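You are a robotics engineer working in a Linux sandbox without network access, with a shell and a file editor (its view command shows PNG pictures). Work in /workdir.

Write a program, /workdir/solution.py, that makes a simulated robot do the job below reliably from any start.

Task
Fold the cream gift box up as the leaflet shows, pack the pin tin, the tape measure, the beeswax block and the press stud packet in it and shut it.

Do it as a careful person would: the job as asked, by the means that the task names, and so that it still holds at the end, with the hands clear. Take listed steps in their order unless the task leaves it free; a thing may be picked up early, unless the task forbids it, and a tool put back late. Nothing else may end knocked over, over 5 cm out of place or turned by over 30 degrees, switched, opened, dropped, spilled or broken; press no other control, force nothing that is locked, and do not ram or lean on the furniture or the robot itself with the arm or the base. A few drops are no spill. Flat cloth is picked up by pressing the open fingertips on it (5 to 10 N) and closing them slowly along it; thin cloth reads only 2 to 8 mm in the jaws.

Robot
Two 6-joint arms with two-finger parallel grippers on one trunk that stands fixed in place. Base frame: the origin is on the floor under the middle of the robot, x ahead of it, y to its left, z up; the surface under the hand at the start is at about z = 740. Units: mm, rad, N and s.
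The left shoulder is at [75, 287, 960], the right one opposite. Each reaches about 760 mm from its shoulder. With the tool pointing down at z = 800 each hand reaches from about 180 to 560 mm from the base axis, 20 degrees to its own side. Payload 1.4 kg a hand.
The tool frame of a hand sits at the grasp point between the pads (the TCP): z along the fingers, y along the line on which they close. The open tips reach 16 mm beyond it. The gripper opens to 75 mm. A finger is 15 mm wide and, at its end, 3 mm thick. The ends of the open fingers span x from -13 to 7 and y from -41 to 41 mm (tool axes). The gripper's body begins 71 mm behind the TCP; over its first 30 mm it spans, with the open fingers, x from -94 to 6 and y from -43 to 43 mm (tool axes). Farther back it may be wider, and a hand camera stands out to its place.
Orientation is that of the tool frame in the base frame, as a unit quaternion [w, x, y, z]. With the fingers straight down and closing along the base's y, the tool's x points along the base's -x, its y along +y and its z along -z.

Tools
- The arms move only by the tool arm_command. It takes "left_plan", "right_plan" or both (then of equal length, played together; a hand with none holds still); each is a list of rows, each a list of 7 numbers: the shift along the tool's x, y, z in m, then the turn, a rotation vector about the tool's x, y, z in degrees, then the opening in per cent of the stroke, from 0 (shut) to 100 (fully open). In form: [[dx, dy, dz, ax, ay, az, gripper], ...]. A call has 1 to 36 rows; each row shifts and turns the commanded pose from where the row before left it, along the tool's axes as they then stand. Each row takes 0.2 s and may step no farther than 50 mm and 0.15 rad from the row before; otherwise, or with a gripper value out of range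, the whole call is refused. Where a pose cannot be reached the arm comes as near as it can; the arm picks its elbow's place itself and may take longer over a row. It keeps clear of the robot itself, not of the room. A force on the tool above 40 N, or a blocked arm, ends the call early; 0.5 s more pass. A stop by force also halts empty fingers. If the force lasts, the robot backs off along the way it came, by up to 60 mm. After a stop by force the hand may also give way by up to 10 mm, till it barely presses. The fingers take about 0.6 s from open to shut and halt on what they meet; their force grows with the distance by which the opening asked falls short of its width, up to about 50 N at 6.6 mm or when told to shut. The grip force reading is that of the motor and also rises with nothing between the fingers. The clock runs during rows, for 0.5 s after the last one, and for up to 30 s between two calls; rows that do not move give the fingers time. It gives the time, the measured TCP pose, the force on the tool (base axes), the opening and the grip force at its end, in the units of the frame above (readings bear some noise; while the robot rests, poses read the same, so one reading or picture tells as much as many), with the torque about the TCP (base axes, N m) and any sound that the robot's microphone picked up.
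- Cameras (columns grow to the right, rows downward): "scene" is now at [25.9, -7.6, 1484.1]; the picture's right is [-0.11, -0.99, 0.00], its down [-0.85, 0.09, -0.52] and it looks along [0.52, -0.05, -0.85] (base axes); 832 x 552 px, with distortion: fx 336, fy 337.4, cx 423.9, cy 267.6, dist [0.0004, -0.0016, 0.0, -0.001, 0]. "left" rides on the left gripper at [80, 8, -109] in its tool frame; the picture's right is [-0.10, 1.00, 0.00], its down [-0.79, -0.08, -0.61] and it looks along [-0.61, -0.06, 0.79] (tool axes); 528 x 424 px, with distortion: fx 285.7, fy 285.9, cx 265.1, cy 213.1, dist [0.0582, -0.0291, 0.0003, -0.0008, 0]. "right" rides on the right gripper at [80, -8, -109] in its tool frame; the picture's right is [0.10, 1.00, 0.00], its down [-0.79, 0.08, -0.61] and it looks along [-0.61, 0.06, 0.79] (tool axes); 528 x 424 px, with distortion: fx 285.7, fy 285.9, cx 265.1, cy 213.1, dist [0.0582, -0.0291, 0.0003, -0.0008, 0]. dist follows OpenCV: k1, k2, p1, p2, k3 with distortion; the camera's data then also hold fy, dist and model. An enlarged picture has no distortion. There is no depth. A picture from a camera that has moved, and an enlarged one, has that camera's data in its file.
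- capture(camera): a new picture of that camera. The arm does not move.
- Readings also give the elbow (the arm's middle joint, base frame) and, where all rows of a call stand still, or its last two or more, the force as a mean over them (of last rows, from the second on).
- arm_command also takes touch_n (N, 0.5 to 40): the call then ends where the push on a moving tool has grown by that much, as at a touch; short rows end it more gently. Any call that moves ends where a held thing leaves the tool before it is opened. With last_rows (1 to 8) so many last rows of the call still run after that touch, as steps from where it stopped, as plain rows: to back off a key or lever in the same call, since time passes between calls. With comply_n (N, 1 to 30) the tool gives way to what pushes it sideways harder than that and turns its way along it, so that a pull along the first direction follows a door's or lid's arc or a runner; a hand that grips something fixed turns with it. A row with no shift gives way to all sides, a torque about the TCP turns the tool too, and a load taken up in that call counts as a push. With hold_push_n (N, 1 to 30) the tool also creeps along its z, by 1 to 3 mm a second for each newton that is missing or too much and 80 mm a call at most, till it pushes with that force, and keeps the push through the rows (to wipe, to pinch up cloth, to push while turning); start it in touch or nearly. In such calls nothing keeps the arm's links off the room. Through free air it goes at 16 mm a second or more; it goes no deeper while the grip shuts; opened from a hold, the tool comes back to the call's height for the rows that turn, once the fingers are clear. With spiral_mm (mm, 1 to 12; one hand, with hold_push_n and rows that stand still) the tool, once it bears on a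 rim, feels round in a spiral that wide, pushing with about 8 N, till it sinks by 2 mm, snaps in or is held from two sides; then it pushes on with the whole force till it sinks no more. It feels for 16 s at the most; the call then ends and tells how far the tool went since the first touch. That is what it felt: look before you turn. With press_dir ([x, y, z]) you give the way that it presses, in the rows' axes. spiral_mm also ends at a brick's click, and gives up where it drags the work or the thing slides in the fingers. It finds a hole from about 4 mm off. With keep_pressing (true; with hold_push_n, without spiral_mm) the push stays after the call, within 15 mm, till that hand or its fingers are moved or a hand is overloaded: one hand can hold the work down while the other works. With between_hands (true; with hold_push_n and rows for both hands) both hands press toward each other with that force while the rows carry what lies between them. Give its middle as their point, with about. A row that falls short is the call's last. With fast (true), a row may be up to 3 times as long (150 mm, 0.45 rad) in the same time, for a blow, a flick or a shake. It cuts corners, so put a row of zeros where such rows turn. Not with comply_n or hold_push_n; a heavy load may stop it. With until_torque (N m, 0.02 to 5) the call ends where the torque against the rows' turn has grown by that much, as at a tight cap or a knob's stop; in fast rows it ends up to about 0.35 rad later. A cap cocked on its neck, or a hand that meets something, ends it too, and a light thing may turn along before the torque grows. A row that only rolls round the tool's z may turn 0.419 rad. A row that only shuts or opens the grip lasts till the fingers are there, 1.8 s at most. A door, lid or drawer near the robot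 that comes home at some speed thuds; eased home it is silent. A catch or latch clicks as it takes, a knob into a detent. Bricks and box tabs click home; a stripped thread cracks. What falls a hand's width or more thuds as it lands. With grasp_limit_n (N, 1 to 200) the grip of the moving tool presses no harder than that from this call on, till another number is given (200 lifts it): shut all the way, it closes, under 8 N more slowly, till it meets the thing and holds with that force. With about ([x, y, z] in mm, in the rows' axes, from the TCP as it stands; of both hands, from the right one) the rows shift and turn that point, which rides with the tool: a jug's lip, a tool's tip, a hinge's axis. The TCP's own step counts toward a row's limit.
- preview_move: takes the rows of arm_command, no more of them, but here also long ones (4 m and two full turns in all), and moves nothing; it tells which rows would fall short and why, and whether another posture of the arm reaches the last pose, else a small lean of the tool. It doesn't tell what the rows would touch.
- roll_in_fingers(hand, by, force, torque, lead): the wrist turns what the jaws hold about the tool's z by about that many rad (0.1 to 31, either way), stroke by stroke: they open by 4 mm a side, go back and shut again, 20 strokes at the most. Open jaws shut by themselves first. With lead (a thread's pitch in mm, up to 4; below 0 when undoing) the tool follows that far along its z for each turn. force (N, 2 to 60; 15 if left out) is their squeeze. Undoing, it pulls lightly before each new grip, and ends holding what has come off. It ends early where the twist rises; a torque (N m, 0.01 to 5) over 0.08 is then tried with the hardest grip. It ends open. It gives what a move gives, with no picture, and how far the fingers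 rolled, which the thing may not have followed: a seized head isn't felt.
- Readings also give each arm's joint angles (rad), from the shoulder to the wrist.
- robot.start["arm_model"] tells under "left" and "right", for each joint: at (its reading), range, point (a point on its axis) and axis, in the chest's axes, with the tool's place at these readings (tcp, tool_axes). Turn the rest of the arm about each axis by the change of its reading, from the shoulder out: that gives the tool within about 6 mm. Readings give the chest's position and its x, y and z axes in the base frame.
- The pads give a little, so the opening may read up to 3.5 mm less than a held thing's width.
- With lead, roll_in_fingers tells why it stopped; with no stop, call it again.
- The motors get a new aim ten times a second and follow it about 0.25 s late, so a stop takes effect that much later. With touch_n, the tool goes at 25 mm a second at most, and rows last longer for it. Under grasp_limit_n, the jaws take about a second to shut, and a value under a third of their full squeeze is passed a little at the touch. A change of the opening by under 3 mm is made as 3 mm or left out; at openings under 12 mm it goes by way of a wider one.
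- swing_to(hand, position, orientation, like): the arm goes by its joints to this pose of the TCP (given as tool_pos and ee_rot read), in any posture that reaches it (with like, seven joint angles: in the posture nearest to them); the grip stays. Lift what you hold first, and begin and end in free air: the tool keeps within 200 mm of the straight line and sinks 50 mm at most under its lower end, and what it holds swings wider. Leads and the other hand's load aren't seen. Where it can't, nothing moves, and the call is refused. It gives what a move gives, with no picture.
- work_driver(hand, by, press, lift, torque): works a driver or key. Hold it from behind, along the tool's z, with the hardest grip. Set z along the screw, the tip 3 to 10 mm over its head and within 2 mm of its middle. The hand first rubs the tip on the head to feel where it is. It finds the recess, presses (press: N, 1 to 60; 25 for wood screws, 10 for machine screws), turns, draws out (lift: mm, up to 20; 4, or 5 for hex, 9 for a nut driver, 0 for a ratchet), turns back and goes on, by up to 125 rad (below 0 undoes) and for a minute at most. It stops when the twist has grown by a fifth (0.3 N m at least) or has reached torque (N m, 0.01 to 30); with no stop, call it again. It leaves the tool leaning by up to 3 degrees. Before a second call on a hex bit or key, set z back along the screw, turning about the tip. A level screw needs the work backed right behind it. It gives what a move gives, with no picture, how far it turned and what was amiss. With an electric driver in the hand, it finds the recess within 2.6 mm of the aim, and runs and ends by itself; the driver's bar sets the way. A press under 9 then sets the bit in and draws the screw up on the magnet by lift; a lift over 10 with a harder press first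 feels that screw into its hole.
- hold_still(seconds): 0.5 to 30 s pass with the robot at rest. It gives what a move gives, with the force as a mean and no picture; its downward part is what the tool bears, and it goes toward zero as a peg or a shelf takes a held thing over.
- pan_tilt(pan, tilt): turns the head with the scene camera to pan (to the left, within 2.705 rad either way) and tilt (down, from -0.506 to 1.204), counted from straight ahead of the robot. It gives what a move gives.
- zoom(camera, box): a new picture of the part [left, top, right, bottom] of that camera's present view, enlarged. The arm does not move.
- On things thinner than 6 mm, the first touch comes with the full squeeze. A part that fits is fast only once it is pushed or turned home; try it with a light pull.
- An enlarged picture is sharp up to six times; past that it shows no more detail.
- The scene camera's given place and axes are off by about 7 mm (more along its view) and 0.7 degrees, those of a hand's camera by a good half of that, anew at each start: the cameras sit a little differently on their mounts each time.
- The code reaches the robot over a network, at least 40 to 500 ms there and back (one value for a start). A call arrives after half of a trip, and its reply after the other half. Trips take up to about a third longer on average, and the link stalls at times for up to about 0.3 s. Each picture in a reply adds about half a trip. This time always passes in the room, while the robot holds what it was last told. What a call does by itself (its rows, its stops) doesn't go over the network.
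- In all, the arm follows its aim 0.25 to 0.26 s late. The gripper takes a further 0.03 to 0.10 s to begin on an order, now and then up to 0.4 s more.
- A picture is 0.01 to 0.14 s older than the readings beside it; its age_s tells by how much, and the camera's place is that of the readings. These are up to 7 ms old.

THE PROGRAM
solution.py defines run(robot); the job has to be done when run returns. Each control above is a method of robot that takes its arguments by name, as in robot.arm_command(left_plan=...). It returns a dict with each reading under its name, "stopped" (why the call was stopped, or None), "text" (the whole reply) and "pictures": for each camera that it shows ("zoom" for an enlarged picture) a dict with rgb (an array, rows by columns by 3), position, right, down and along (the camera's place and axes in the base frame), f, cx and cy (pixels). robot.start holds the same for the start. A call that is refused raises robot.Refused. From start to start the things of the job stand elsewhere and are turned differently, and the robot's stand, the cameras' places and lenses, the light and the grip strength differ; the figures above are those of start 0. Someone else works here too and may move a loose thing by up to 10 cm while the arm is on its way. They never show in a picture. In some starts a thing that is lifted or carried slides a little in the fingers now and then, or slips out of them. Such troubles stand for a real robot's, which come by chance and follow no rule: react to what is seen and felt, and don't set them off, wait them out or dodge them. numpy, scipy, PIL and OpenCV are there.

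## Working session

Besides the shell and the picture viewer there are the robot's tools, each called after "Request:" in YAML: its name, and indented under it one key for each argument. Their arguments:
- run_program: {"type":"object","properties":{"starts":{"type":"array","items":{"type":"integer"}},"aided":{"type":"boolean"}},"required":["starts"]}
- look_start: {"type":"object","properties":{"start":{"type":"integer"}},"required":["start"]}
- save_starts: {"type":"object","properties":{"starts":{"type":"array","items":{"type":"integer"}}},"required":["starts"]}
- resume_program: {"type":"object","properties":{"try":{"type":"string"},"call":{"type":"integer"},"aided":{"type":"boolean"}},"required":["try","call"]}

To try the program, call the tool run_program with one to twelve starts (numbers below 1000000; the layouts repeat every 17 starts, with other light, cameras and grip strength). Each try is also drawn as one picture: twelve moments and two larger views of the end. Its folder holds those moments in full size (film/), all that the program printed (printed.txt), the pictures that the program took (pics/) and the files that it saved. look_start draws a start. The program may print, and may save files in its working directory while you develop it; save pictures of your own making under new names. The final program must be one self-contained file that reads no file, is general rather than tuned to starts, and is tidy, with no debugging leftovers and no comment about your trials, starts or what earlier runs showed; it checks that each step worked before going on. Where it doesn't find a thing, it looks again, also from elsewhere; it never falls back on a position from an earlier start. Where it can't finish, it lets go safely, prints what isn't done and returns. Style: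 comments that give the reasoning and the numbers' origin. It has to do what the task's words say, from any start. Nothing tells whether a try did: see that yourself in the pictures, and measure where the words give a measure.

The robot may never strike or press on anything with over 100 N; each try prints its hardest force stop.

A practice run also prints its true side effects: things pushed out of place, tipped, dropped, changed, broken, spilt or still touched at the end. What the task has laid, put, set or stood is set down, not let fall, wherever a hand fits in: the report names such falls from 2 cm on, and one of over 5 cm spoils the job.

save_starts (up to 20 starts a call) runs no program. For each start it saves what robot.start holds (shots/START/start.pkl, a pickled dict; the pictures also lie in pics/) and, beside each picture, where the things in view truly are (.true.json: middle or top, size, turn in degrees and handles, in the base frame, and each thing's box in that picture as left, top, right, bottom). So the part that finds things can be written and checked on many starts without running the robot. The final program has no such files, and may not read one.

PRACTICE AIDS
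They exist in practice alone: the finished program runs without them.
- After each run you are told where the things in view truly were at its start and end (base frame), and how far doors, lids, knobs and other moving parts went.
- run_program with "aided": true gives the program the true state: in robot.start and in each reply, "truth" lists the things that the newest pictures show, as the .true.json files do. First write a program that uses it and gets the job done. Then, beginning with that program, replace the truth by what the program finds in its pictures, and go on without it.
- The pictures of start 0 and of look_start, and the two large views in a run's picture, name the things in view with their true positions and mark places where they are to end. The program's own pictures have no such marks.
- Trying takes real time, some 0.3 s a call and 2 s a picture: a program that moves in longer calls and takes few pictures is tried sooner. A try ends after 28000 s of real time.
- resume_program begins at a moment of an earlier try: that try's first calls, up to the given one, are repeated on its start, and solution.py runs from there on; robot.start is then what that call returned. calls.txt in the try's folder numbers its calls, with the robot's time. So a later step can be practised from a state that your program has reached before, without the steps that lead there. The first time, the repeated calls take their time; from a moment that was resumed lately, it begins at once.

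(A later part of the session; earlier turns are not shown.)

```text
Trying to find the flat box: the flat box is not to be seen
Not done: find the flat box; calibrate the arms; choose the place of work; clear the place of work; slide the box there; calibrate the arms there; fold up the near side wall; fold up the far side wall; fold in the near back ear; fold in the far back ear; fold in the near front ear; fold in the far front ear; fold up the front wall; roll the inner wall over and lock its tabs
calls 32 t 62 cpu 32

start 4262: the program ran to its end; ended at 950 s after 495 calls; force stops 0; side effects: none; picture: runs/081_start4262/film.png
truly, at the start (base frame, mm): cream gift box middle [444.0, -202.0, 741.0], turned -177.0 degrees; pin tin middle [348.0, 62.0, 749.0], turned 178.0 degrees; cream gift box inside top [444.0, -203.0, 742.0], turned -177.0 degrees; tape measure middle [510.0, 22.0, 750.0], turned 82.0 degrees; beeswax block middle [268.0, 118.0, 749.0], turned -98.0 degrees; press stud packet middle [431.0, 98.0, 749.0], turned -67.0 degrees; cream gift box right front ear middle [315.0, -101.0, 741.0], turned to -0.0 degrees (shut 90.0, open 0.0); cream gift box right side middle [320.0, -208.0, 741.0], turned to 0.0 degrees (shut 90.0, open 0.0); cream gift box front wall middle [438.0, -95.0, 741.0], turned to -0.0 degrees (shut 90.0, open 0.0); cream gift box wall top middle [437.0, -65.0, 741.0], turned to -0.0 degrees (shut 90.0, open 0.0); cream gift box right back ear middle [326.0, -314.0, 741.0], turned to 0.0 degrees (shut 90.0, open 0.0); cream gift box inner wall middle [436.0, -36.0, 741.0], turned to -0.0 degrees (shut 90.0, open 0.0); cream gift box back wall middle [449.0, -309.0, 741.0], turned to -0.0 degrees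 (shut 90.0, open 0.0); cream gift box left front ear middle [562.0, -89.0, 741.0], turned to -0.0 degrees (shut 90.0, open 0.0); cream gift box left side middle [567.0, -196.0, 741.0], turned to 0.0 degrees (shut 90.0, open 0.0); cream gift box right lid wing middle [340.0, -422.0, 741.0], turned to 0.0 degrees (shut 90.0, open 0.0)
truly, at the end (base frame, mm): cream gift box middle [385.0, -105.0, 741.0], turned -170.0 degrees; pin tin middle [345.0, 169.0, 749.0], turned -162.0 degrees; cream gift box inside top [385.0, -106.0, 742.0], turned -170.0 degrees; tape measure middle [506.0, 158.0, 750.0], turned 95.0 degrees; beeswax block middle [359.0, 264.0, 749.0], turned -7.0 degrees; press stud packet middle [434.0, 215.0, 749.0], turned -13.0 degrees; cream gift box right lid wing middle [311.0, -337.0, 741.0], turned to 0.0 degrees (shut 90.0, open 0.0); cream gift box lid flap middle [440.0, -410.0, 741.0], turned to 0.0 degrees (shut 90.0, open 0.0); cream gift box lid middle [422.0, -313.0, 741.0], turned to -0.0 degrees (shut 90.0, open 0.0); cream gift box right back ear middle [334.0, -194.0, 768.0], turned to 87.6 degrees (shut 90.0, open 0.0); cream gift box back wall middle [404.0, -211.0, 741.0], turned to -0.0 degrees (shut 90.0, open 0.0); cream gift box left lid wing middle [535.0, -296.0, 741.0], turned to 0.0 degrees (shut 90.0, open 0.0); cream gift box left back ear middle [464.0, -167.0, 768.0], turned to 94.9 degrees (shut 90.0, open 0.0); cream gift box right side middle [291.0, -122.0, 769.0], turned to 91.3 degrees (shut 90.0, open 0.0)
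truly, parts that move: cream gift box right front ear turns from 90 (shut) to 0 (open) degrees: -0 at the start, -60.2 to 163.2 on the way, 89.6 at the end; cream gift box right side turns from 90 (shut) to 0 (open) degrees: 0 at the start, 0 to 157.7 on the way, 91.3 at the end; cream gift box front wall turns from 90 (shut) to 0 (open) degrees: -0 at the start, -4.3 to 90.6 on the way, 89.5 at the end; cream gift box wall top turns from 90 (shut) to 0 (open) degrees: -0 at the start, -0 to 102.6 on the way, 88 at the end; cream gift box right back ear turns from 90 (shut) to 0 (open) degrees: 0 at the start, -60.2 to 148.8 on the way, 87.6 at the end; cream gift box inner wall turns from 90 (shut) to 0 (open) degrees: -0 at the start, -0 to 97.8 on the way, 91.2 at the end; cream gift box back wall turns from 90 (shut) to 0 (open) degrees: -0 at the start, -1.6 to 1.1 on the way, -0 at the end; cream gift box left front ear turns from 90 (shut) to 0 (open) degrees: -0 at the start, -33.4 to 160.9 on the way, 89.6 at the end
variant 0
Trying to roll the inner wall over and lock its tabs: the tabs have not clicked into their slots
The box is folded, packed and shut.
calls 495 t 950 cpu 35

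start 4263: the program ran to its end; ended at 926 s after 474 calls; force stops 0; side effects: none; picture: runs/081_start4263/film.png
truly, at the start (base frame, mm): cream gift box middle [393.0, -185.0, 741.0], turned 171.0 degrees; pin tin middle [352.0, 210.0, 749.0], turned 10.0 degrees; cream gift box inside top [393.0, -187.0, 742.0], turned 171.0 degrees; tape measure middle [271.0, 197.0, 750.0], turned -109.0 degrees; beeswax block middle [340.0, 76.0, 749.0], turned 177.0 degrees; press stud packet middle [488.0, 65.0, 749.0], turned 63.0 degrees; cream gift box right side middle [271.0, -166.0, 741.0], turned to 0.0 degrees (shut 90.0, open 0.0); cream gift box right front ear middle [288.0, -61.0, 741.0], turned to -0.0 degrees (shut 90.0, open 0.0); cream gift box front wall middle [410.0, -80.0, 741.0], turned to -0.0 degrees (shut 90.0, open 0.0); cream gift box wall top middle [415.0, -50.0, 741.0], turned to -0.0 degrees (shut 90.0, open 0.0); cream gift box right back ear middle [255.0, -272.0, 741.0], turned to 0.0 degrees (shut 90.0, open 0.0); cream gift box inner wall middle [419.0, -21.0, 741.0], turned to -0.0 degrees (shut 90.0, open 0.0); cream gift box back wall middle [377.0, -291.0, 741.0], turned to -0.0 degrees (shut 90.0, open 0.0); cream gift box left side middle [516.0, -205.0, 741.0], turned to 0.0 degrees (shut 90.0, open 0.0); cream gift box left front ear middle [532.0, -99.0, 741.0], turned to -0.0 degrees (shut 90.0, open 0.0); cream gift box right lid wing middle [248.0, -380.0, 741.0], turned to 0.0 degrees (shut 90.0, open 0.0)
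truly, at the end (base frame, mm): cream gift box middle [384.0, -114.0, 741.0], turned -170.0 degrees; pin tin middle [352.0, 210.0, 749.0], turned 10.0 degrees; cream gift box inside top [384.0, -115.0, 742.0], turned -170.0 degrees; tape measure middle [271.0, 197.0, 750.0], turned -109.0 degrees; beeswax block middle [451.0, 188.0, 749.0], turned 166.0 degrees; press stud packet middle [541.0, 230.0, 749.0], turned 82.0 degrees; cream gift box right lid wing middle [311.0, -346.0, 741.0], turned to 0.0 degrees (shut 90.0, open 0.0); cream gift box lid flap middle [440.0, -419.0, 741.0], turned to 0.0 degrees (shut 90.0, open 0.0); cream gift box lid middle [422.0, -322.0, 741.0], turned to -0.0 degrees (shut 90.0, open 0.0); cream gift box right back ear middle [333.0, -202.0, 768.0], turned to 89.9 degrees (shut 90.0, open 0.0); cream gift box back wall middle [404.0, -220.0, 741.0], turned to -0.0 degrees (shut 90.0, open 0.0); cream gift box left lid wing middle [535.0, -305.0, 741.0], turned to 0.0 degrees (shut 90.0, open 0.0); cream gift box left back ear middle [463.0, -176.0, 768.0], turned to 94.5 degrees (shut 90.0, open 0.0); cream gift box right side middle [290.0, -132.0, 769.0], turned to 90.9 degrees (shut 90.0, open 0.0)
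truly, parts that move: cream gift box right side turns from 90 (shut) to 0 (open) degrees: 0 at the start, 0 to 157.2 on the way, 90.9 at the end; cream gift box right front ear turns from 90 (shut) to 0 (open) degrees: -0 at the start, -58.3 to 162.6 on the way, 89.6 at the end; cream gift box front wall turns from 90 (shut) to 0 (open) degrees: -0 at the start, -4.1 to 90.6 on the way, 89.5 at the end; cream gift box wall top turns from 90 (shut) to 0 (open) degrees: -0 at the start, -0 to 103.1 on the way, 87.6 at the end; cream gift box right back ear turns from 90 (shut) to 0 (open) degrees: 0 at the start, -58.3 to 159.2 on the way, 89.9 at the end; cream gift box inner wall turns from 90 (shut) to 0 (open) degrees: -0 at the start, -0 to 106.7 on the way, 91.7 at the end; cream gift box back wall turns from 90 (shut) to 0 (open) degrees: -0 at the start, -4.2 to 1 on the way, -0 at the end; cream gift box left side turns from 90 (shut) to 0 (open) degrees: 0 at the start, 0 to 162.3 on the way, 91.3 at the end
variant 2
Trying to roll the inner wall over and lock its tabs: the tabs have not clicked into their slots
The box is folded, packed and shut.
calls 474 t 926 cpu 35

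start 4264: the program ran to its end; ended at 1862 s after 896 calls; force stops 0; side effects: none; picture: runs/081_start4264/film.png
truly, at the start (base frame, mm): cream gift box middle [483.0, -303.0, 741.0], turned 168.0 degrees; pin tin middle [528.0, 36.0, 749.0], turned 21.0 degrees; cream gift box inside top [483.0, -304.0, 742.0], turned 168.0 degrees; tape measure middle [499.0, 123.0, 750.0], turned -104.0 degrees; beeswax block middle [403.0, 155.0, 749.0], turned 100.0 degrees; press stud packet middle [610.0, 56.0, 749.0], turned 31.0 degrees; cream gift box right front ear middle [385.0, -173.0, 741.0], turned to -0.0 degrees (shut 90.0, open 0.0); cream gift box right side middle [363.0, -277.0, 741.0], turned to 0.0 degrees (shut 90.0, open 0.0); cream gift box front wall middle [506.0, -198.0, 741.0], turned to -0.0 degrees (shut 90.0, open 0.0); cream gift box wall top middle [512.0, -169.0, 741.0], turned to -0.0 degrees (shut 90.0, open 0.0); cream gift box inner wall middle [518.0, -140.0, 741.0], turned to -0.0 degrees (shut 90.0, open 0.0); cream gift box right back ear middle [341.0, -382.0, 741.0], turned to 0.0 degrees (shut 90.0, open 0.0); cream gift box back wall middle [461.0, -408.0, 741.0], turned to -0.0 degrees (shut 90.0, open 0.0); cream gift box left front ear middle [626.0, -224.0, 741.0], turned to -0.0 degrees (shut 90.0, open 0.0); cream gift box left side middle [604.0, -328.0, 741.0], turned to 0.0 degrees (shut 90.0, open 0.0); cream gift box right lid wing middle [327.0, -489.0, 741.0], turned to 0.0 degrees (shut 90.0, open 0.0)
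truly, at the end (base frame, mm): cream gift box middle [376.0, -107.0, 741.0], turned -168.0 degrees; pin tin middle [332.0, 212.0, 749.0], turned 18.0 degrees; cream gift box inside top [376.0, -108.0, 742.0], turned -168.0 degrees; tape measure middle [501.0, 157.0, 750.0], turned -108.0 degrees; beeswax block middle [431.0, 205.0, 749.0], turned 165.0 degrees; press stud packet middle [546.0, 223.0, 749.0], turned 81.0 degrees; cream gift box right lid wing middle [308.0, -340.0, 741.0], turned to 0.1 degrees (shut 90.0, open 0.0); cream gift box lid flap middle [439.0, -411.0, 741.0], turned to 0.0 degrees (shut 90.0, open 0.0); cream gift box lid middle [419.0, -314.0, 741.0], turned to 0.0 degrees (shut 90.0, open 0.0); cream gift box right back ear middle [327.0, -197.0, 768.0], turned to 89.0 degrees (shut 90.0, open 0.0); cream gift box back wall middle [398.0, -212.0, 741.0], turned to -0.0 degrees (shut 90.0, open 0.0); cream gift box left lid wing middle [531.0, -294.0, 741.0], turned to 0.1 degrees (shut 90.0, open 0.0); cream gift box inner wall middle [342.0, 56.0, 741.0], turned to 0.4 degrees (shut 90.0, open 0.0); cream gift box left back ear middle [457.0, -166.0, 769.0], turned to 95.4 degrees (shut 90.0, open 0.0); cream gift box right side middle [282.0, -127.0, 769.0], turned to 91.4 degrees (shut 90.0, open 0.0); cream gift box wall top middle [348.0, 27.0, 741.0], turned to 0.4 degrees (shut 90.0, open 0.0)
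truly, parts that move: cream gift box right front ear turns from 90 (shut) to 0 (open) degrees: -0 at the start, -50.5 to 169.4 on the way, 101.1 at the end; cream gift box right side turns from 90 (shut) to 0 (open) degrees: 0 at the start, -0.3 to 155.1 on the way, 91.4 at the end; cream gift box front wall turns from 90 (shut) to 0 (open) degrees: -0 at the start, -5.6 to 0.9 on the way, 0 at the end; cream gift box wall top turns from 90 (shut) to 0 (open) degrees: -0 at the start, -0 to 3.8 on the way, 0.4 at the end; cream gift box inner wall turns from 90 (shut) to 0 (open) degrees: -0 at the start, -0 to 0.5 on the way, 0.4 at the end; cream gift box right back ear turns from 90 (shut) to 0 (open) degrees: 0 at the start, -50.9 to 151.3 on the way, 89 at the end; cream gift box back wall turns from 90 (shut) to 0 (open) degrees: -0 at the start, -2.6 to 1.4 on the way, -0 at the end; cream gift box left front ear turns from 90 (shut) to 0 (open) degrees: -0 at the start, -33.4 to 67.6 on the way, -4.3 at the end
variant 2
Trying to fold in the near front ear: the near front ear does not stay in
Trying to fold in the near front ear: the near front ear does not stay in
Trying to fold in the near front ear: the flat box does not follow the fingers
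Not done: fold in the near front ear; fold in the far front ear; fold up the front wall; roll the inner wall over and lock its tabs
calls 896 t 1862 cpu 58
```

```bash
cd /workdir; cat runs/081_start4260/log.txt | grep -v '^ *File\|^ *\(try\|raise\|~\)' | cut -c1-150 | head -30; ls runs/081_start4260/pics | grep png | tr '\n' ' '; sed -n 76,150p dev/p2_model.py
```

```text
VARIANT 3
== STEP 0 find the flat box (call 0, cpu 0)
1 2 park  L[330 380 222] e[0.2 0.2 2.5] f w75.0 
2 4 park  R[ 300 -482  218] e[-0.3 -2.5 -1.6] f w75.0 
3 5 turn_head pan_tilt 
4 5 turn_head capture 
    see_box 39
5 10 turn_head pan_tilt 
6 10 turn_head capture 
    see_box 39
7 15 turn_head pan_tilt 
8 15 turn_head capture 
    see_box 39
Traceback (most recent call last):
<run_path>.Trouble: the flat box is not to be seen

PRINT Trying to find the flat box: the flat box is not to be seen
-- stand_back (call 8)
9 20 stand_back  L[-71 529 222] e[-1.1  0.2 -0.2] f w75.0 
10 21 stand_back  L[-71 529 222] e[-1.1  0.2 -0.2] f w75.0 
11 22 stand_back  R[ -99 -333  219] e[ 0.6 -0.2  0.1] f w75.0 
12 23 stand_back  R[ -99 -333  219] e[ 0.6 -0.2  0.1] f w75.0 
== STEP 0 find the flat box (call 12, cpu 11)
13 25 turn_head pan_tilt 
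14 25 turn_head capture 
    see_box 39
15 30 turn_head pan_tilt 
16 30 turn_head capture 
    see_box 39
17 35 turn_head pan_tilt 
000_left.png 000_right.png 000_scene.png 005_scene.png 007_scene.png 010_scene.png 017_scene.png 019_scene.png 022_scene.png 029_scene.png 031_scene.png 034_scene.png     del frames["table"]
    return frames


def corners(frames):
    return [points @ R.T + t for points, (R, t) in zip(CORNERS, frames.values())]


def hidden(frames, eye, points, beyond=False):
    """Which sight lines meet a panel before their point (with `beyond`: anywhere)."""
    met = np.zeros(len(points), bool)
    for name, (R, t) in frames.items():
        a, d = (eye - t) @ R, (points - eye) @ R
        share = -a[2] / np.where(np.abs(d[:, 2]) < 1e-6, 1e-6, d[:, 2])
        met |= (within(PANELS[name][3], *(a[:2] + share[:, None] * d[:, :2]).T) & (share > 0)
                & (beyond | (share < 1 - 1.5 / np.linalg.norm(d, axis=1))))
    return met


# ---------------------------------------------------------------- the things to pack

# Length and width in mm; the tint (see View); the share of it from which a pixel counts, which is higher where
# shaded card or the floor has a paler form of it; and how far the hue may stray, as light off the card warms it.
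Item = namedtuple("Item", "size round tint share stray")
ITEMS = {
    "press stud packet": Item((60, 40), False, (-0.11, 0.17), 0.45, 0.45),
    "pin tin": Item((48, 48), True, (1.17, -0.27), 0.62, 0.3),
    "beeswax block": Item((55, 34), False, (0.49, -1.07), 0.76, 0.35),
    "tape measure": Item((50, 50), True, (-0.43, -0.59), 0.45, 0.7),
}
ITEM_HEIGHT = 18.5
Sighting = namedtuple("Sighting", "xy yaw score")      # yaw: the heading of the long side


def outside(item, yaw, dx, dy):
    """How far points at these offsets from a thing's middle lie outside its footprint (below 0: inside)."""
    if item.round:
        return np.hypot(dx, dy) - item.size[0] / 2
    c, s = cs(yaw)
    return np.maximum(np.abs(c * dx + s * dy) - item.size[0] / 2, np.abs(c * dy - s * dx) - item.size[1] / 2)


# ---------------------------------------------------------------- pictures

def table_colour(rgb):
    """The log colour of the blue table, which is the bluest large thing in a picture."""
    log = np.log(cv2.GaussianBlur(rgb.astype(np.float32), (0, 0), 2) + 6).reshape(-1, 3)
    log = log[log[:, 2] > np.percentile(log[:, 2], 25)]     # dark pixels have no telling colour
    blueness = log[:, 2] - log[:, 0]
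    return np.median(log[blueness > np.percentile(blueness, 95) - 0.15], 0)


class View:
    """A picture with its lens, and the place and axes (columns: right, down, along) given for its camera."""

    def __init__(self, picture, camera, table):
        self.camera, self.rgb = camera, picture["rgb"]
        # Tint: log(red / green) and log(blue / green), less the table's in that camera, which takes out the
        # light and the colour cast. Grey is then at about (0.23, -0.14) and the card at (0.29, -0.30).
        self.log = np.log(cv2.GaussianBlur(self.rgb.astype(np.float32), (0, 0), 0.7) + 6)
        red, green, blue = np.moveaxis(self.log - table, -1, 0)
        red, blue = red - green, blue - green
        self.tint, self.warm = np.dstack([red, blue]), red - blue
        self.table = (self.warm < 0.22) & (blue > -0.2)
        # The floor's tiles differ from the card, lit or shaded, only in this mix: 0.22 against 0.11.
        rust, lit = cv2.blur(red + 0.6 * blue, (3, 3)), green > -0.45
        self.card = (self.warm > 0.46) & (blue < -0.2) & (blue > -0.85) & (red > 0.12) & (rust < 0.165) & lit
        self.floor = (self.warm > 0.46) & (rust > 0.185) & (rust < 0.3) & lit
        self.f = np.array([picture["f"], picture.get("fy", picture["f"])])
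        self.centre = np.array([picture["cx"], picture["cy"]])
        self.dist = np.array(picture.get("dist", np.zeros(5)))
        self.p = np.array(picture["position"], float)
        self.R = Rotation.from_matrix(np.c_[picture["right"], picture["down"], picture["along"]]).as_matrix()

    def pixels(self, points):
```

```bash
cd /workdir; awk '/STEP 8/{p=1} p' runs/081_start4264/log.txt | grep -E 'LOOK|^--|STEP|PRINT' | cut -c1-190 | head -50
```

```text
== STEP 8 fold in the near back ear (call 518, cpu 30)
   LOOK [ 384.4 -118.7    6.7] d[ 0.4 -4.7 -0.3] nfe:-27>-29/-27
   LOOK [ 384.5 -118.7    6.7] d[ 0.5 -4.7 -0.3] nfe:-29>-28/-27
   LOOK [ 384.2 -118.7    6.8] d[ 0.2 -4.7 -0.2] nfe:-28>-28/-27
-- fold_ear right near back ear 161 6 (call 530)
   LOOK [ 385.4 -117.9    7. ] d[ 0.4 -4.9  0. ] nfe:-28>-30/-27 nbe:90>92/90
== STEP 9 fold in the far back ear (call 551, cpu 32)
-- fold_ear right far back ear 161 6 (call 551)
   LOOK [ 385.1 -118.1    6.7] d[ 0.1 -5.1 -0.3] fbe:90>99/96 nfe:-30>-26/-27 nbe:92>91/90
== STEP 10 fold in the near front ear (call 575, cpu 34)
   LOOK [ 385.  -118.4    6.7] d[ 0.  -4.4 -0.3] nfe:-26>-21/-27 nbe:91>89/90
   LOOK [ 385.1 -118.4    6.7] d[ 0.1 -4.4 -0.3] nfe:-21>-23/-27 nbe:89>89/90
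   LOOK [ 385.1 -118.4    6.7] d[ 0.1 -4.4 -0.3] nfe:-23>-28/-27 nbe:89>89/90
-- fold_ear left near front ear 161 6 (call 587)
   LOOK [ 385.7 -118.3    6.4] d[ 0.7 -4.3 -0.6] nfe:90>-25/98 nbe:89>90/90
-- fold_ear left near front ear 163 8 (call 611)
   LOOK [ 385.8 -118.2    6.1] d[-0.2 -5.2 -0.9] nfe:90>-20/100 nbe:90>90/90
-- fold_ear left near front ear 165 15 (call 635)
   LOOK [ 386.  -118.1    5.9] d[ 0.  -5.1 -0.1] nfe:90>-23/102 nbe:90>90/90
PRINT Trying to fold in the near front ear: the near front ear does not stay in
-- stand_back (call 659)
== STEP 10 fold in the near front ear (call 665, cpu 40)
   LOOK [ 386.4 -119.1    5.9] d[ 0.4 -5.1 -0.1] nfe:-23>-18/102 nbe:90>91/90
   LOOK [ 386.4 -119.     5.9] d[ 0.4 -5.  -0.1] nfe:-18>-24/102 nbe:91>91/90
   LOOK [ 386.4 -119.     5.9] d[ 0.4 -5.  -0.1] nfe:-24>-19/102 nbe:91>90/90
-- fold_ear left near front ear 161 6 (call 674)
   LOOK [ 386.8 -119.3    5.5] d[-0.2 -4.3 -0.5] nfe:90>-22/102 nbe:90>90/90
-- fold_ear left near front ear 163 8 (call 698)
   LOOK [ 387.3 -119.7    5.1] d[ 0.3 -4.7 -0.9] nfe:90>-11/102 nbe:90>90/90
-- fold_ear left near front ear 165 15 (call 722)
   LOOK [ 387.6 -119.8    4.8] d[ 0.6 -4.8 -0.2] nfe:90>-22/102 nbe:90>89/90
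PRINT Trying to fold in the near front ear: the near front ear does not stay in
-- stand_back (call 746)
== STEP 10 fold in the near front ear (call 752, cpu 47)
   LOOK [ 387.8 -120.7    4.8] d[-0.2 -4.7 -0.2] nfe:-22>-24/102 nbe:89>91/90
   LOOK [ 387.7 -120.6    4.8] d[-0.3 -4.6 -0.2] nfe:-24>-25/102 nbe:91>90/90
   LOOK [ 395.8 -142.7    5. ] d[-0.2 -4.7 -0. ] nfe:-25>-1/102 nbe:90>92/90
   LOOK [ 379.9 -114.9    9.9] d[-0.1 -4.9 -0.1] nfe:-1>-1/102 nbe:92>91/90
   LOOK [ 357.6 -101.2   13.4] d[ 0.6 -4.2 -0.6] nfe:-1>-1/102 nbe:91>96/90
   LOOK [353.2 -97.7  14. ] d[ 1.2 -4.7 -1. ] nfe:-1>-1/102 nbe:96>91/90
   LOOK [353.2 -97.7  14. ] d[ 1.2 -4.7 -1. ] nfe:-1>-1/102 nbe:91>90/90
   LOOK [ 367.9 -107.3   13.3] d[ 0.9 -4.3 -0.7] nfe:-1>-1/102 nbe:90>93/90
   LOOK [ 374.3 -111.7   12.4] d[ 0.3 -4.7 -0.6] nfe:-1>-1/102 nbe:93>91/90
   LOOK [ 369.4 -110.2   13. ] d[ 1.4 -4.2 -1. ] nfe:-1>-1/102 nbe:91>96/90
   LOOK [ 369.2 -110.3   13. ] d[ 1.2 -4.3 -1. ] nfe:-1>-1/102 nbe:96>91/90
   LOOK [ 369.1 -110.3   13. ] d[ 1.1 -4.3 -1. ] nfe:-1>-1/102 nbe:91>91/90
   LOOK [ 372.6 -112.3   13.5] d[ 0.6 -4.3 -0.5] nfe:-1>-1/102 nbe:91>95/90
   LOOK [ 367.3 -116.9   13.2] d[ 1.3 -4.9 -0.8] nfe:-1>-1/102 nbe:95>92/90
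   LOOK [ 363.1 -113.9   12.5] d[ 1.1 -4.9 -0.5] nfe:-1>-1/102 nbe:92>91/90
   LOOK [ 361.5 -113.2   12.8] d[ 1.5 -4.2 -0.2] nfe:-1>-1/102 nbe:91>89/90
```

```bash
cd /workdir; wc -l dev/p*.py; cat dev/p1_base.py
```

```text
   325 dev/p1_base.py
   443 dev/p2_model.py
   263 dev/p3_place.py
   205 dev/p4_items.py
   648 dev/p5_fold.py
    60 dev/p6_run.py
    10 dev/pic.py
  1954 total
"""Fold the cream gift box as its leaflet shows, pack the four sewing things in it and shut it.

The box is modelled as stiff panels joined by creases. One filter holds the box's place, its creases' angles and
the robot's own errors, and is fed with the card's outline in the pictures; every fold is judged by a look at it,
and made again if it has not held. Card springs back, so each crease is bent well past the angle that it is to keep.

The arms are soft and have no force sensor. Way points therefore carry the force that the fingertips are to exert,
which becomes a lead of the command through the joints' stiffness, and a contact is told by how far the tips lag.

Units: mm, N, s, and degrees unless rad is stated. The box's sizes are measured on the flat blank; stiffness,
friction, spring-back and tints are measured properties of this robot and this card.
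"""
import re
from collections import namedtuple
from functools import partial

import cv2
import numpy as np
from scipy.spatial.transform import Rotation

Y, Z = np.eye(3)[1:]
SIDES = ("left", "right")
DOWN = np.diag([-1.0, 1.0, -1.0])       # fingers straight down, camera toward the robot
TIP = np.array([0.0, 0.0, 16.0])        # middle of the fingers' ends in the tool frame
TABLE_Z = 740.0
TRUNK = np.array([150.0, 845.0])        # x and z of the front top edge of the robot's stand


class Trouble(Exception):
    """A step did not work and could not be put right."""


def unit(v):
    return np.asarray(v, float) / np.linalg.norm(v)


def turn(vector):
    """Rotation matrix of a rotation vector in rad."""
    return cv2.Rodrigues(np.asarray(vector, float))[0]


def rot(axis, degrees):
    return turn(unit(axis) * np.radians(degrees))


def rotvec(matrix):
    return Rotation.from_matrix(matrix).as_rotvec()


def from_quat(q):
    return Rotation.from_quat([q[1], q[2], q[3], q[0]]).as_matrix()


def cs(degrees):
    return np.array([np.cos(np.radians(degrees)), np.sin(np.radians(degrees))])


def bearing(vector):
    return np.degrees(np.arctan2(vector[1], vector[0]))


def heading(degrees):
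    return np.r_[cs(degrees), 0.0]


def tool(yaw, lean=0.0, toward=None):
    """Fingers down with their slanted side facing `yaw`, then leant so that the tips lead to `toward`."""
    return rot(np.cross(heading(yaw if toward is None else toward), Z), lean) @ rot(Z, yaw) @ DOWN


# ---------------------------------------------------------------- arms

# A way point: where the fingertips truly go, the opening in mm and the force that they exert there.
Way = namedtuple("Way", "p R grip push", defaults=(None, None, None))

JOINTS = [0, 1, 3, 4, 5, 6]             # the third of the seven listed joints is fixed
# Dry friction keeps each joint this far (rad) behind its command, and the gears have this much play.
DEAD_BAND = np.array([0.007, 0.022, 0.016, 0.014, 0.012, 0.012])
SAG = np.array([0.0, 0.0, -0.006, 0.001, 0.0, 0.0])     # the same from the forearm's weight, whichever way it goes
BACKLASH = np.array([0.003, 0.001, 0.0008, 0.001, 0.0025, 0.001])
STIFFNESS = np.array([80.0, 80.0, 80.0, 10.0, 10.0, 10.0])      # N m / rad


class Arm:
    """Kinematics of one arm, and the command that its joints hold."""

    def __init__(self, start, side):
        model = start["arm_model"][side]
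        chest = np.array(start["chest position"])
        self.side = side
        self.q0 = np.array(model["at"])[JOINTS]
        self.limits = np.array(model["range"])[JOINTS]
        self.points = np.array(model["point"])[JOINTS] + chest
        self.axes = np.array([unit(a) for a in np.array(model["axis"])[JOINTS]])
        self.R0 = Rotation.from_matrix(np.array(model["tool_axes"]).T).as_matrix()
        self.tip0 = np.array(model["tcp"]) + chest + self.R0 @ TIP
        self.offset = np.zeros(6)       # true joint angles less the read ones, found from pictures
        self.lead = SAG + [-DEAD_BAND, DEAD_BAND]       # command less reading, going down and going up
        self.berth = 32.0       # of the hand camera's middle from the stand: its half size and a margin
        self.grip = start[side + "_width"]
        self.read(start)
        self.reset()

    def read(self, reply):
        q = np.array(reply[self.side + "_joint angles"])[JOINTS]
        # The tool's place is given more finely than the angles, so it refines them.
        p, R, J, _ = self.fk(q)
        miss = np.array(reply[self.side + "_tool_pos"]) + R @ TIP - p
        self.q = q + J[:3].T @ np.linalg.solve(J[:3] @ J[:3].T + 1e4 * np.eye(3), miss)
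        self.width = reply[self.side + "_width"]
        self.force = np.array(reply[self.side + "_contact_force"])

    def reset(self):
        """Take the measured pose as the commanded one, as the robot does after a stop."""
        self.command = self.q.copy()
        self.relax()

    def relax(self):
        """Aim at where the arm stands, so that it bears on nothing."""
        self.aim = self.q.copy()        # the reading that is wanted, plus what the push adds
        self.drag = np.zeros(6)         # -1 .. 1: the way in which each joint last went
        self.way = Way(*self.pose(), self.grip, np.zeros(3))

    def fk(self, q):
        """Fingertips' place, tool axes, Jacobian and joint places."""
        R, t, points, axes = np.eye(3), np.zeros(3), [], []
        for point, axis, angle in zip(self.points, self.axes, q - self.q0):
            points.append(R @ point + t)
            axes.append(R @ axis)
            step = turn(axis * angle)
            t = t + R @ (point - step @ point)
            R = R @ step
        p, points, axes = R @ self.tip0 + t, np.array(points), np.array(axes)
        return p, R @ self.R0, np.vstack([np.cross(axes, p - points).T, axes.T]), points

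    def ik(self, p, R, q):
        """Joint angles for a pose, from q on, or None."""
        weight = np.array([1, 1, 1, 200, 200, 200.0])
        for _ in range(40):
            p1, R1, J, _ = self.fk(q)
            miss = np.r_[p - p1, cv2.Rodrigues(R @ R1.T)[0].ravel()] * weight
            if np.abs(miss).max() < 0.02:
                return q
            J = J * weight[:, None]
            step = np.linalg.solve(J.T @ J + 25 * np.eye(6), J.T @ miss)
            q = q + step * min(1.0, 0.4 / np.abs(step).max())
        return None

    def true_q(self, offset=None):
        return self.q + (self.offset if offset is None else offset) - BACKLASH * self.drag

    def pose(self):
        """Where the fingertips truly are."""
        return self.fk(self.true_q())[:2]

    def miss(self):
        return np.linalg.norm(self.pose()[0] - self.way.p)

    def leeway(self, q):
        """How far, in rad, true joint angles are from the nearest end of a range."""
        return np.minimum(q - self.offset - self.limits[:, 0], self.limits[:, 1] - q + self.offset).min()

    def can(self, way):
        """Whether a pose is in reach, elbow up, with the hand camera clear of the trunk and the shoulder."""
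        q = self.ik(way.p, way.R, self.aim + self.offset)
        if q is None or q[2] < 0.6:
            return False
        camera = way.p + way.R @ (np.array([86.0, 0.0, -116.0]) - TIP)
        return (self.leeway(q) > 0.08 and np.linalg.norm(np.maximum(camera[[0, 2]] - TRUNK, 0)) > self.berth
                and np.linalg.norm((camera - self.points[0])[:2]) > 90)

    def gets_through(self, ways):
        """How many of these way points, taken in turn, the joints' ranges allow."""
        q = self.aim + self.offset
        for count, way in enumerate(ways):
            q = self.ik(way.p, way.R, q)
            if q is None or self.leeway(q) < 0.03:
                return count
        return len(ways)

    def radial(self, p):
        """Heading and distance of a place from the shoulder."""
        d = p[:2] - self.points[0][:2]
        return bearing(d), np.linalg.norm(d)

    def give(self, direction):
        """The tips' yield, mm per N, under a force along a direction."""
        J = self.fk(self.q)[2][:3]
        return J @ (J / STIFFNESS).T @ direction / 1000

    def steps(self, ways, speed, spin):
        """The way points cut into rows of at most `speed` mm and `spin` rad."""
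        rows, a = [], self.way
        for way in ways:
            b = Way(*(old if new is None else new for old, new in zip(a, way)))
            d = rotvec(a.R.T @ b.R)
            n = int(np.ceil(max(np.linalg.norm(b.p - a.p) / speed, np.linalg.norm(d) / spin,
                                np.linalg.norm(b.push - a.push) / 5.0, 1.0)))
            rows += [Way(a.p + (b.p - a.p) * k, a.R @ turn(d * k), b.grip, a.push + (b.push - a.push) * k)
                     for k in np.arange(1, n + 1) / n]
            a = b
        return rows

    def commands(self, rows):
        """For each row (command, aim, drag): the command leads the wanted angles by the dead band."""
        out, aim, drag, q = [], self.aim, self.drag, self.aim + self.offset
        for way in rows:
            q = self.ik(way.p, way.R, q)
            if q is None:
                raise Trouble(f"the {self.side} hand cannot reach {np.round(way.p)}")
            new = q - self.offset + self.fk(q)[2][:3].T @ way.push / 1000 / STIFFNESS
            drag = np.clip(drag + (new - aim) / 0.002, -1, 1)
            aim = new
            lead = np.abs(drag) * np.where(drag > 0, self.lead[1], self.lead[0])
            command = aim + lead + BACKLASH * drag
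            if np.any(command < self.limits[:, 0]) or np.any(command > self.limits[:, 1]):
                raise Trouble(f"the {self.side} arm would pass a joint's end at {np.round(way.p)}")
            out.append((command, aim, drag))
        return out

    def row(self, q_from, q_to, grip):
        (p0, R0), (p1, R1) = self.fk(q_from)[:2], self.fk(q_to)[:2]
        shift = R0.T @ (p1 - R1 @ TIP - p0 + R0 @ TIP) / 1000
        opening = np.clip(grip / 0.75, 0, 100)
        return [float(x) for x in (*shift, *np.degrees(rotvec(R0.T @ R1)), opening)]


def row_share(row):
    """A row's size as a share of the largest allowed one (50 mm, 0.15 rad, less a margin)."""
    return max(np.linalg.norm(row[:3]) / 0.048, np.linalg.norm(row[3:6]) / 8.3)


class Rig:
    """Moves both hands along way points."""

    def __init__(self, robot):
        self.robot = robot
        self.arms = {side: Arm(robot.start, side) for side in SIDES}
        self.clicks = 0

    def note(self, reply):
        self.clicks += str(reply.get("heard")).count("click")
        for arm in self.arms.values():
            arm.read(reply)
        return reply

    def move(self, speed=30.0, spin=0.12, rest=1, squeeze=None, settle=False, **ways):
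        """Go along the way points, `speed` mm and `spin` rad a row at most, and stand for `rest` rows."""
        tracks = {side: self.arms[side].steps(w, speed, spin) for side, w in ways.items()}
        count = max(map(len, tracks.values())) + rest
        tracks = {side: t + t[-1:] * (count - len(t)) for side, t in tracks.items()}
        arms = {side: self.arms[side] for side in tracks}
        plans = {side: arms[side].commands(t) for side, t in tracks.items()}
        done = 0
        while done < count:
            rows, owners = {side: [] for side in arms}, []
            for i in range(done, count):
                # Where joints turn round, the command jumps across their dead bands: split such rows.
                parts = int(max(row_share(arm.row(arm.command, plans[s][i][0], 0)) for s, arm in arms.items())) + 1
                if len(owners) + parts > 36:
                    break
                owners += [i] * parts
                for side, arm in arms.items():
                    qs = np.linspace(arm.command, plans[side][i][0], parts + 1)
                    rows[side] += [arm.row(a, b, tracks[side][i].grip) for a, b in zip(qs, qs[1:])]
                    arm.command, arm.aim, arm.drag = plans[side][i]
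                    arm.way, arm.grip = tracks[side][i], tracks[side][i].grip
            limit, squeeze = {"grasp_limit_n": squeeze} if squeeze else {}, None
            reply = self.note(self.robot.arm_command(**{side + "_plan": r for side, r in rows.items()}, **limit))
            stop, done = reply["stopped"] or "", owners[-1] + 1
            short = re.search(r".*(out of reach|would meet).*", reply["text"])
            if "left the tool" in stop:
                # Card that is only steered between the fingers ends calls this way too: carry on.
                # Any stop sets both arms' commands back, so the other arm has to be told again too.
                for side, arm in self.arms.items():
                    if side not in arms:
                        arms[side], tracks[side] = arm, [arm.way] * count
                        plans[side] = [(arm.command, arm.aim, arm.drag)] * count
                    arm.command = arm.q.copy()
                row = re.search(r"row (\d+)", stop)
                done = min(owners[min(int(row[1]), len(owners)) - 1 if row else -1] + 1, count - 1)
            elif stop or short:
                for arm in self.arms.values() if stop else arms.values():
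                    arm.reset()
                    arm.berth += 4 * (arm.side in arms and "robot's body" in reply["text"])     # for the next attempt
                raise Trouble(stop or short[0])
        if settle:
            self.settle(*ways)

    def wait(self, seconds):
        self.note(self.robot.hold_still(seconds=seconds))

    def let_go(self, side, opening):
        """Take the load off the arm first, so that it does not spring away when the jaws open."""
        self.arms[side].relax()
        self.move(rest=0, **{side: [Way(None)]})
        self.move(rest=3, squeeze=200, **{side: [Way(None, grip=opening)]})

    def settle(self, *sides, within=1.5):
        """In free air: learn the dead bands from what is left over, till the tips are where they should be."""
        arms = [self.arms[side] for side in sides]
        leads, shifts = {arm: arm.lead.copy() for arm in arms}, dict.fromkeys(arms, 0.0)
        for _ in range(3):
            late = [arm for arm in arms if arm.miss() > within]
            if not late:
                return
            for arm in late:
                left_over = arm.aim - (arm.q - BACKLASH * arm.drag)
                if np.any(np.abs(left_over) > 2 * DEAD_BAND + 0.01):
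                    # Too much for friction: the robot's command is not where it was thought to be.
                    arm.command, shifts[arm] = arm.command - left_over, shifts[arm] + left_over
                    continue
                for j in np.flatnonzero(np.abs(left_over) > 0.001):
                    if abs(arm.drag[j]) == 1:
                        k = int(arm.drag[j] > 0)
                        arm.lead[k, j] += 0.4 * left_over[j]
                    if left_over[j] * arm.drag[j] > 0 or abs(left_over[j]) > 0.003:
                        arm.drag[j] = np.sign(left_over[j])
                arm.lead = SAG + np.clip(arm.lead - SAG, *(np.outer(k, DEAD_BAND) for k in ([-1.6, 0.5], [-0.5, 1.6])))
            self.move(rest=1, **{arm.side: [Way(None)] for arm in late})
        for arm in arms:
            if arm.miss() > 11:     # it was not in free air, so what was learnt is wrong
                arm.lead, arm.command = leads[arm], arm.command + shifts[arm]
                raise Trouble(f"the {arm.side} hand is held up by something")
```

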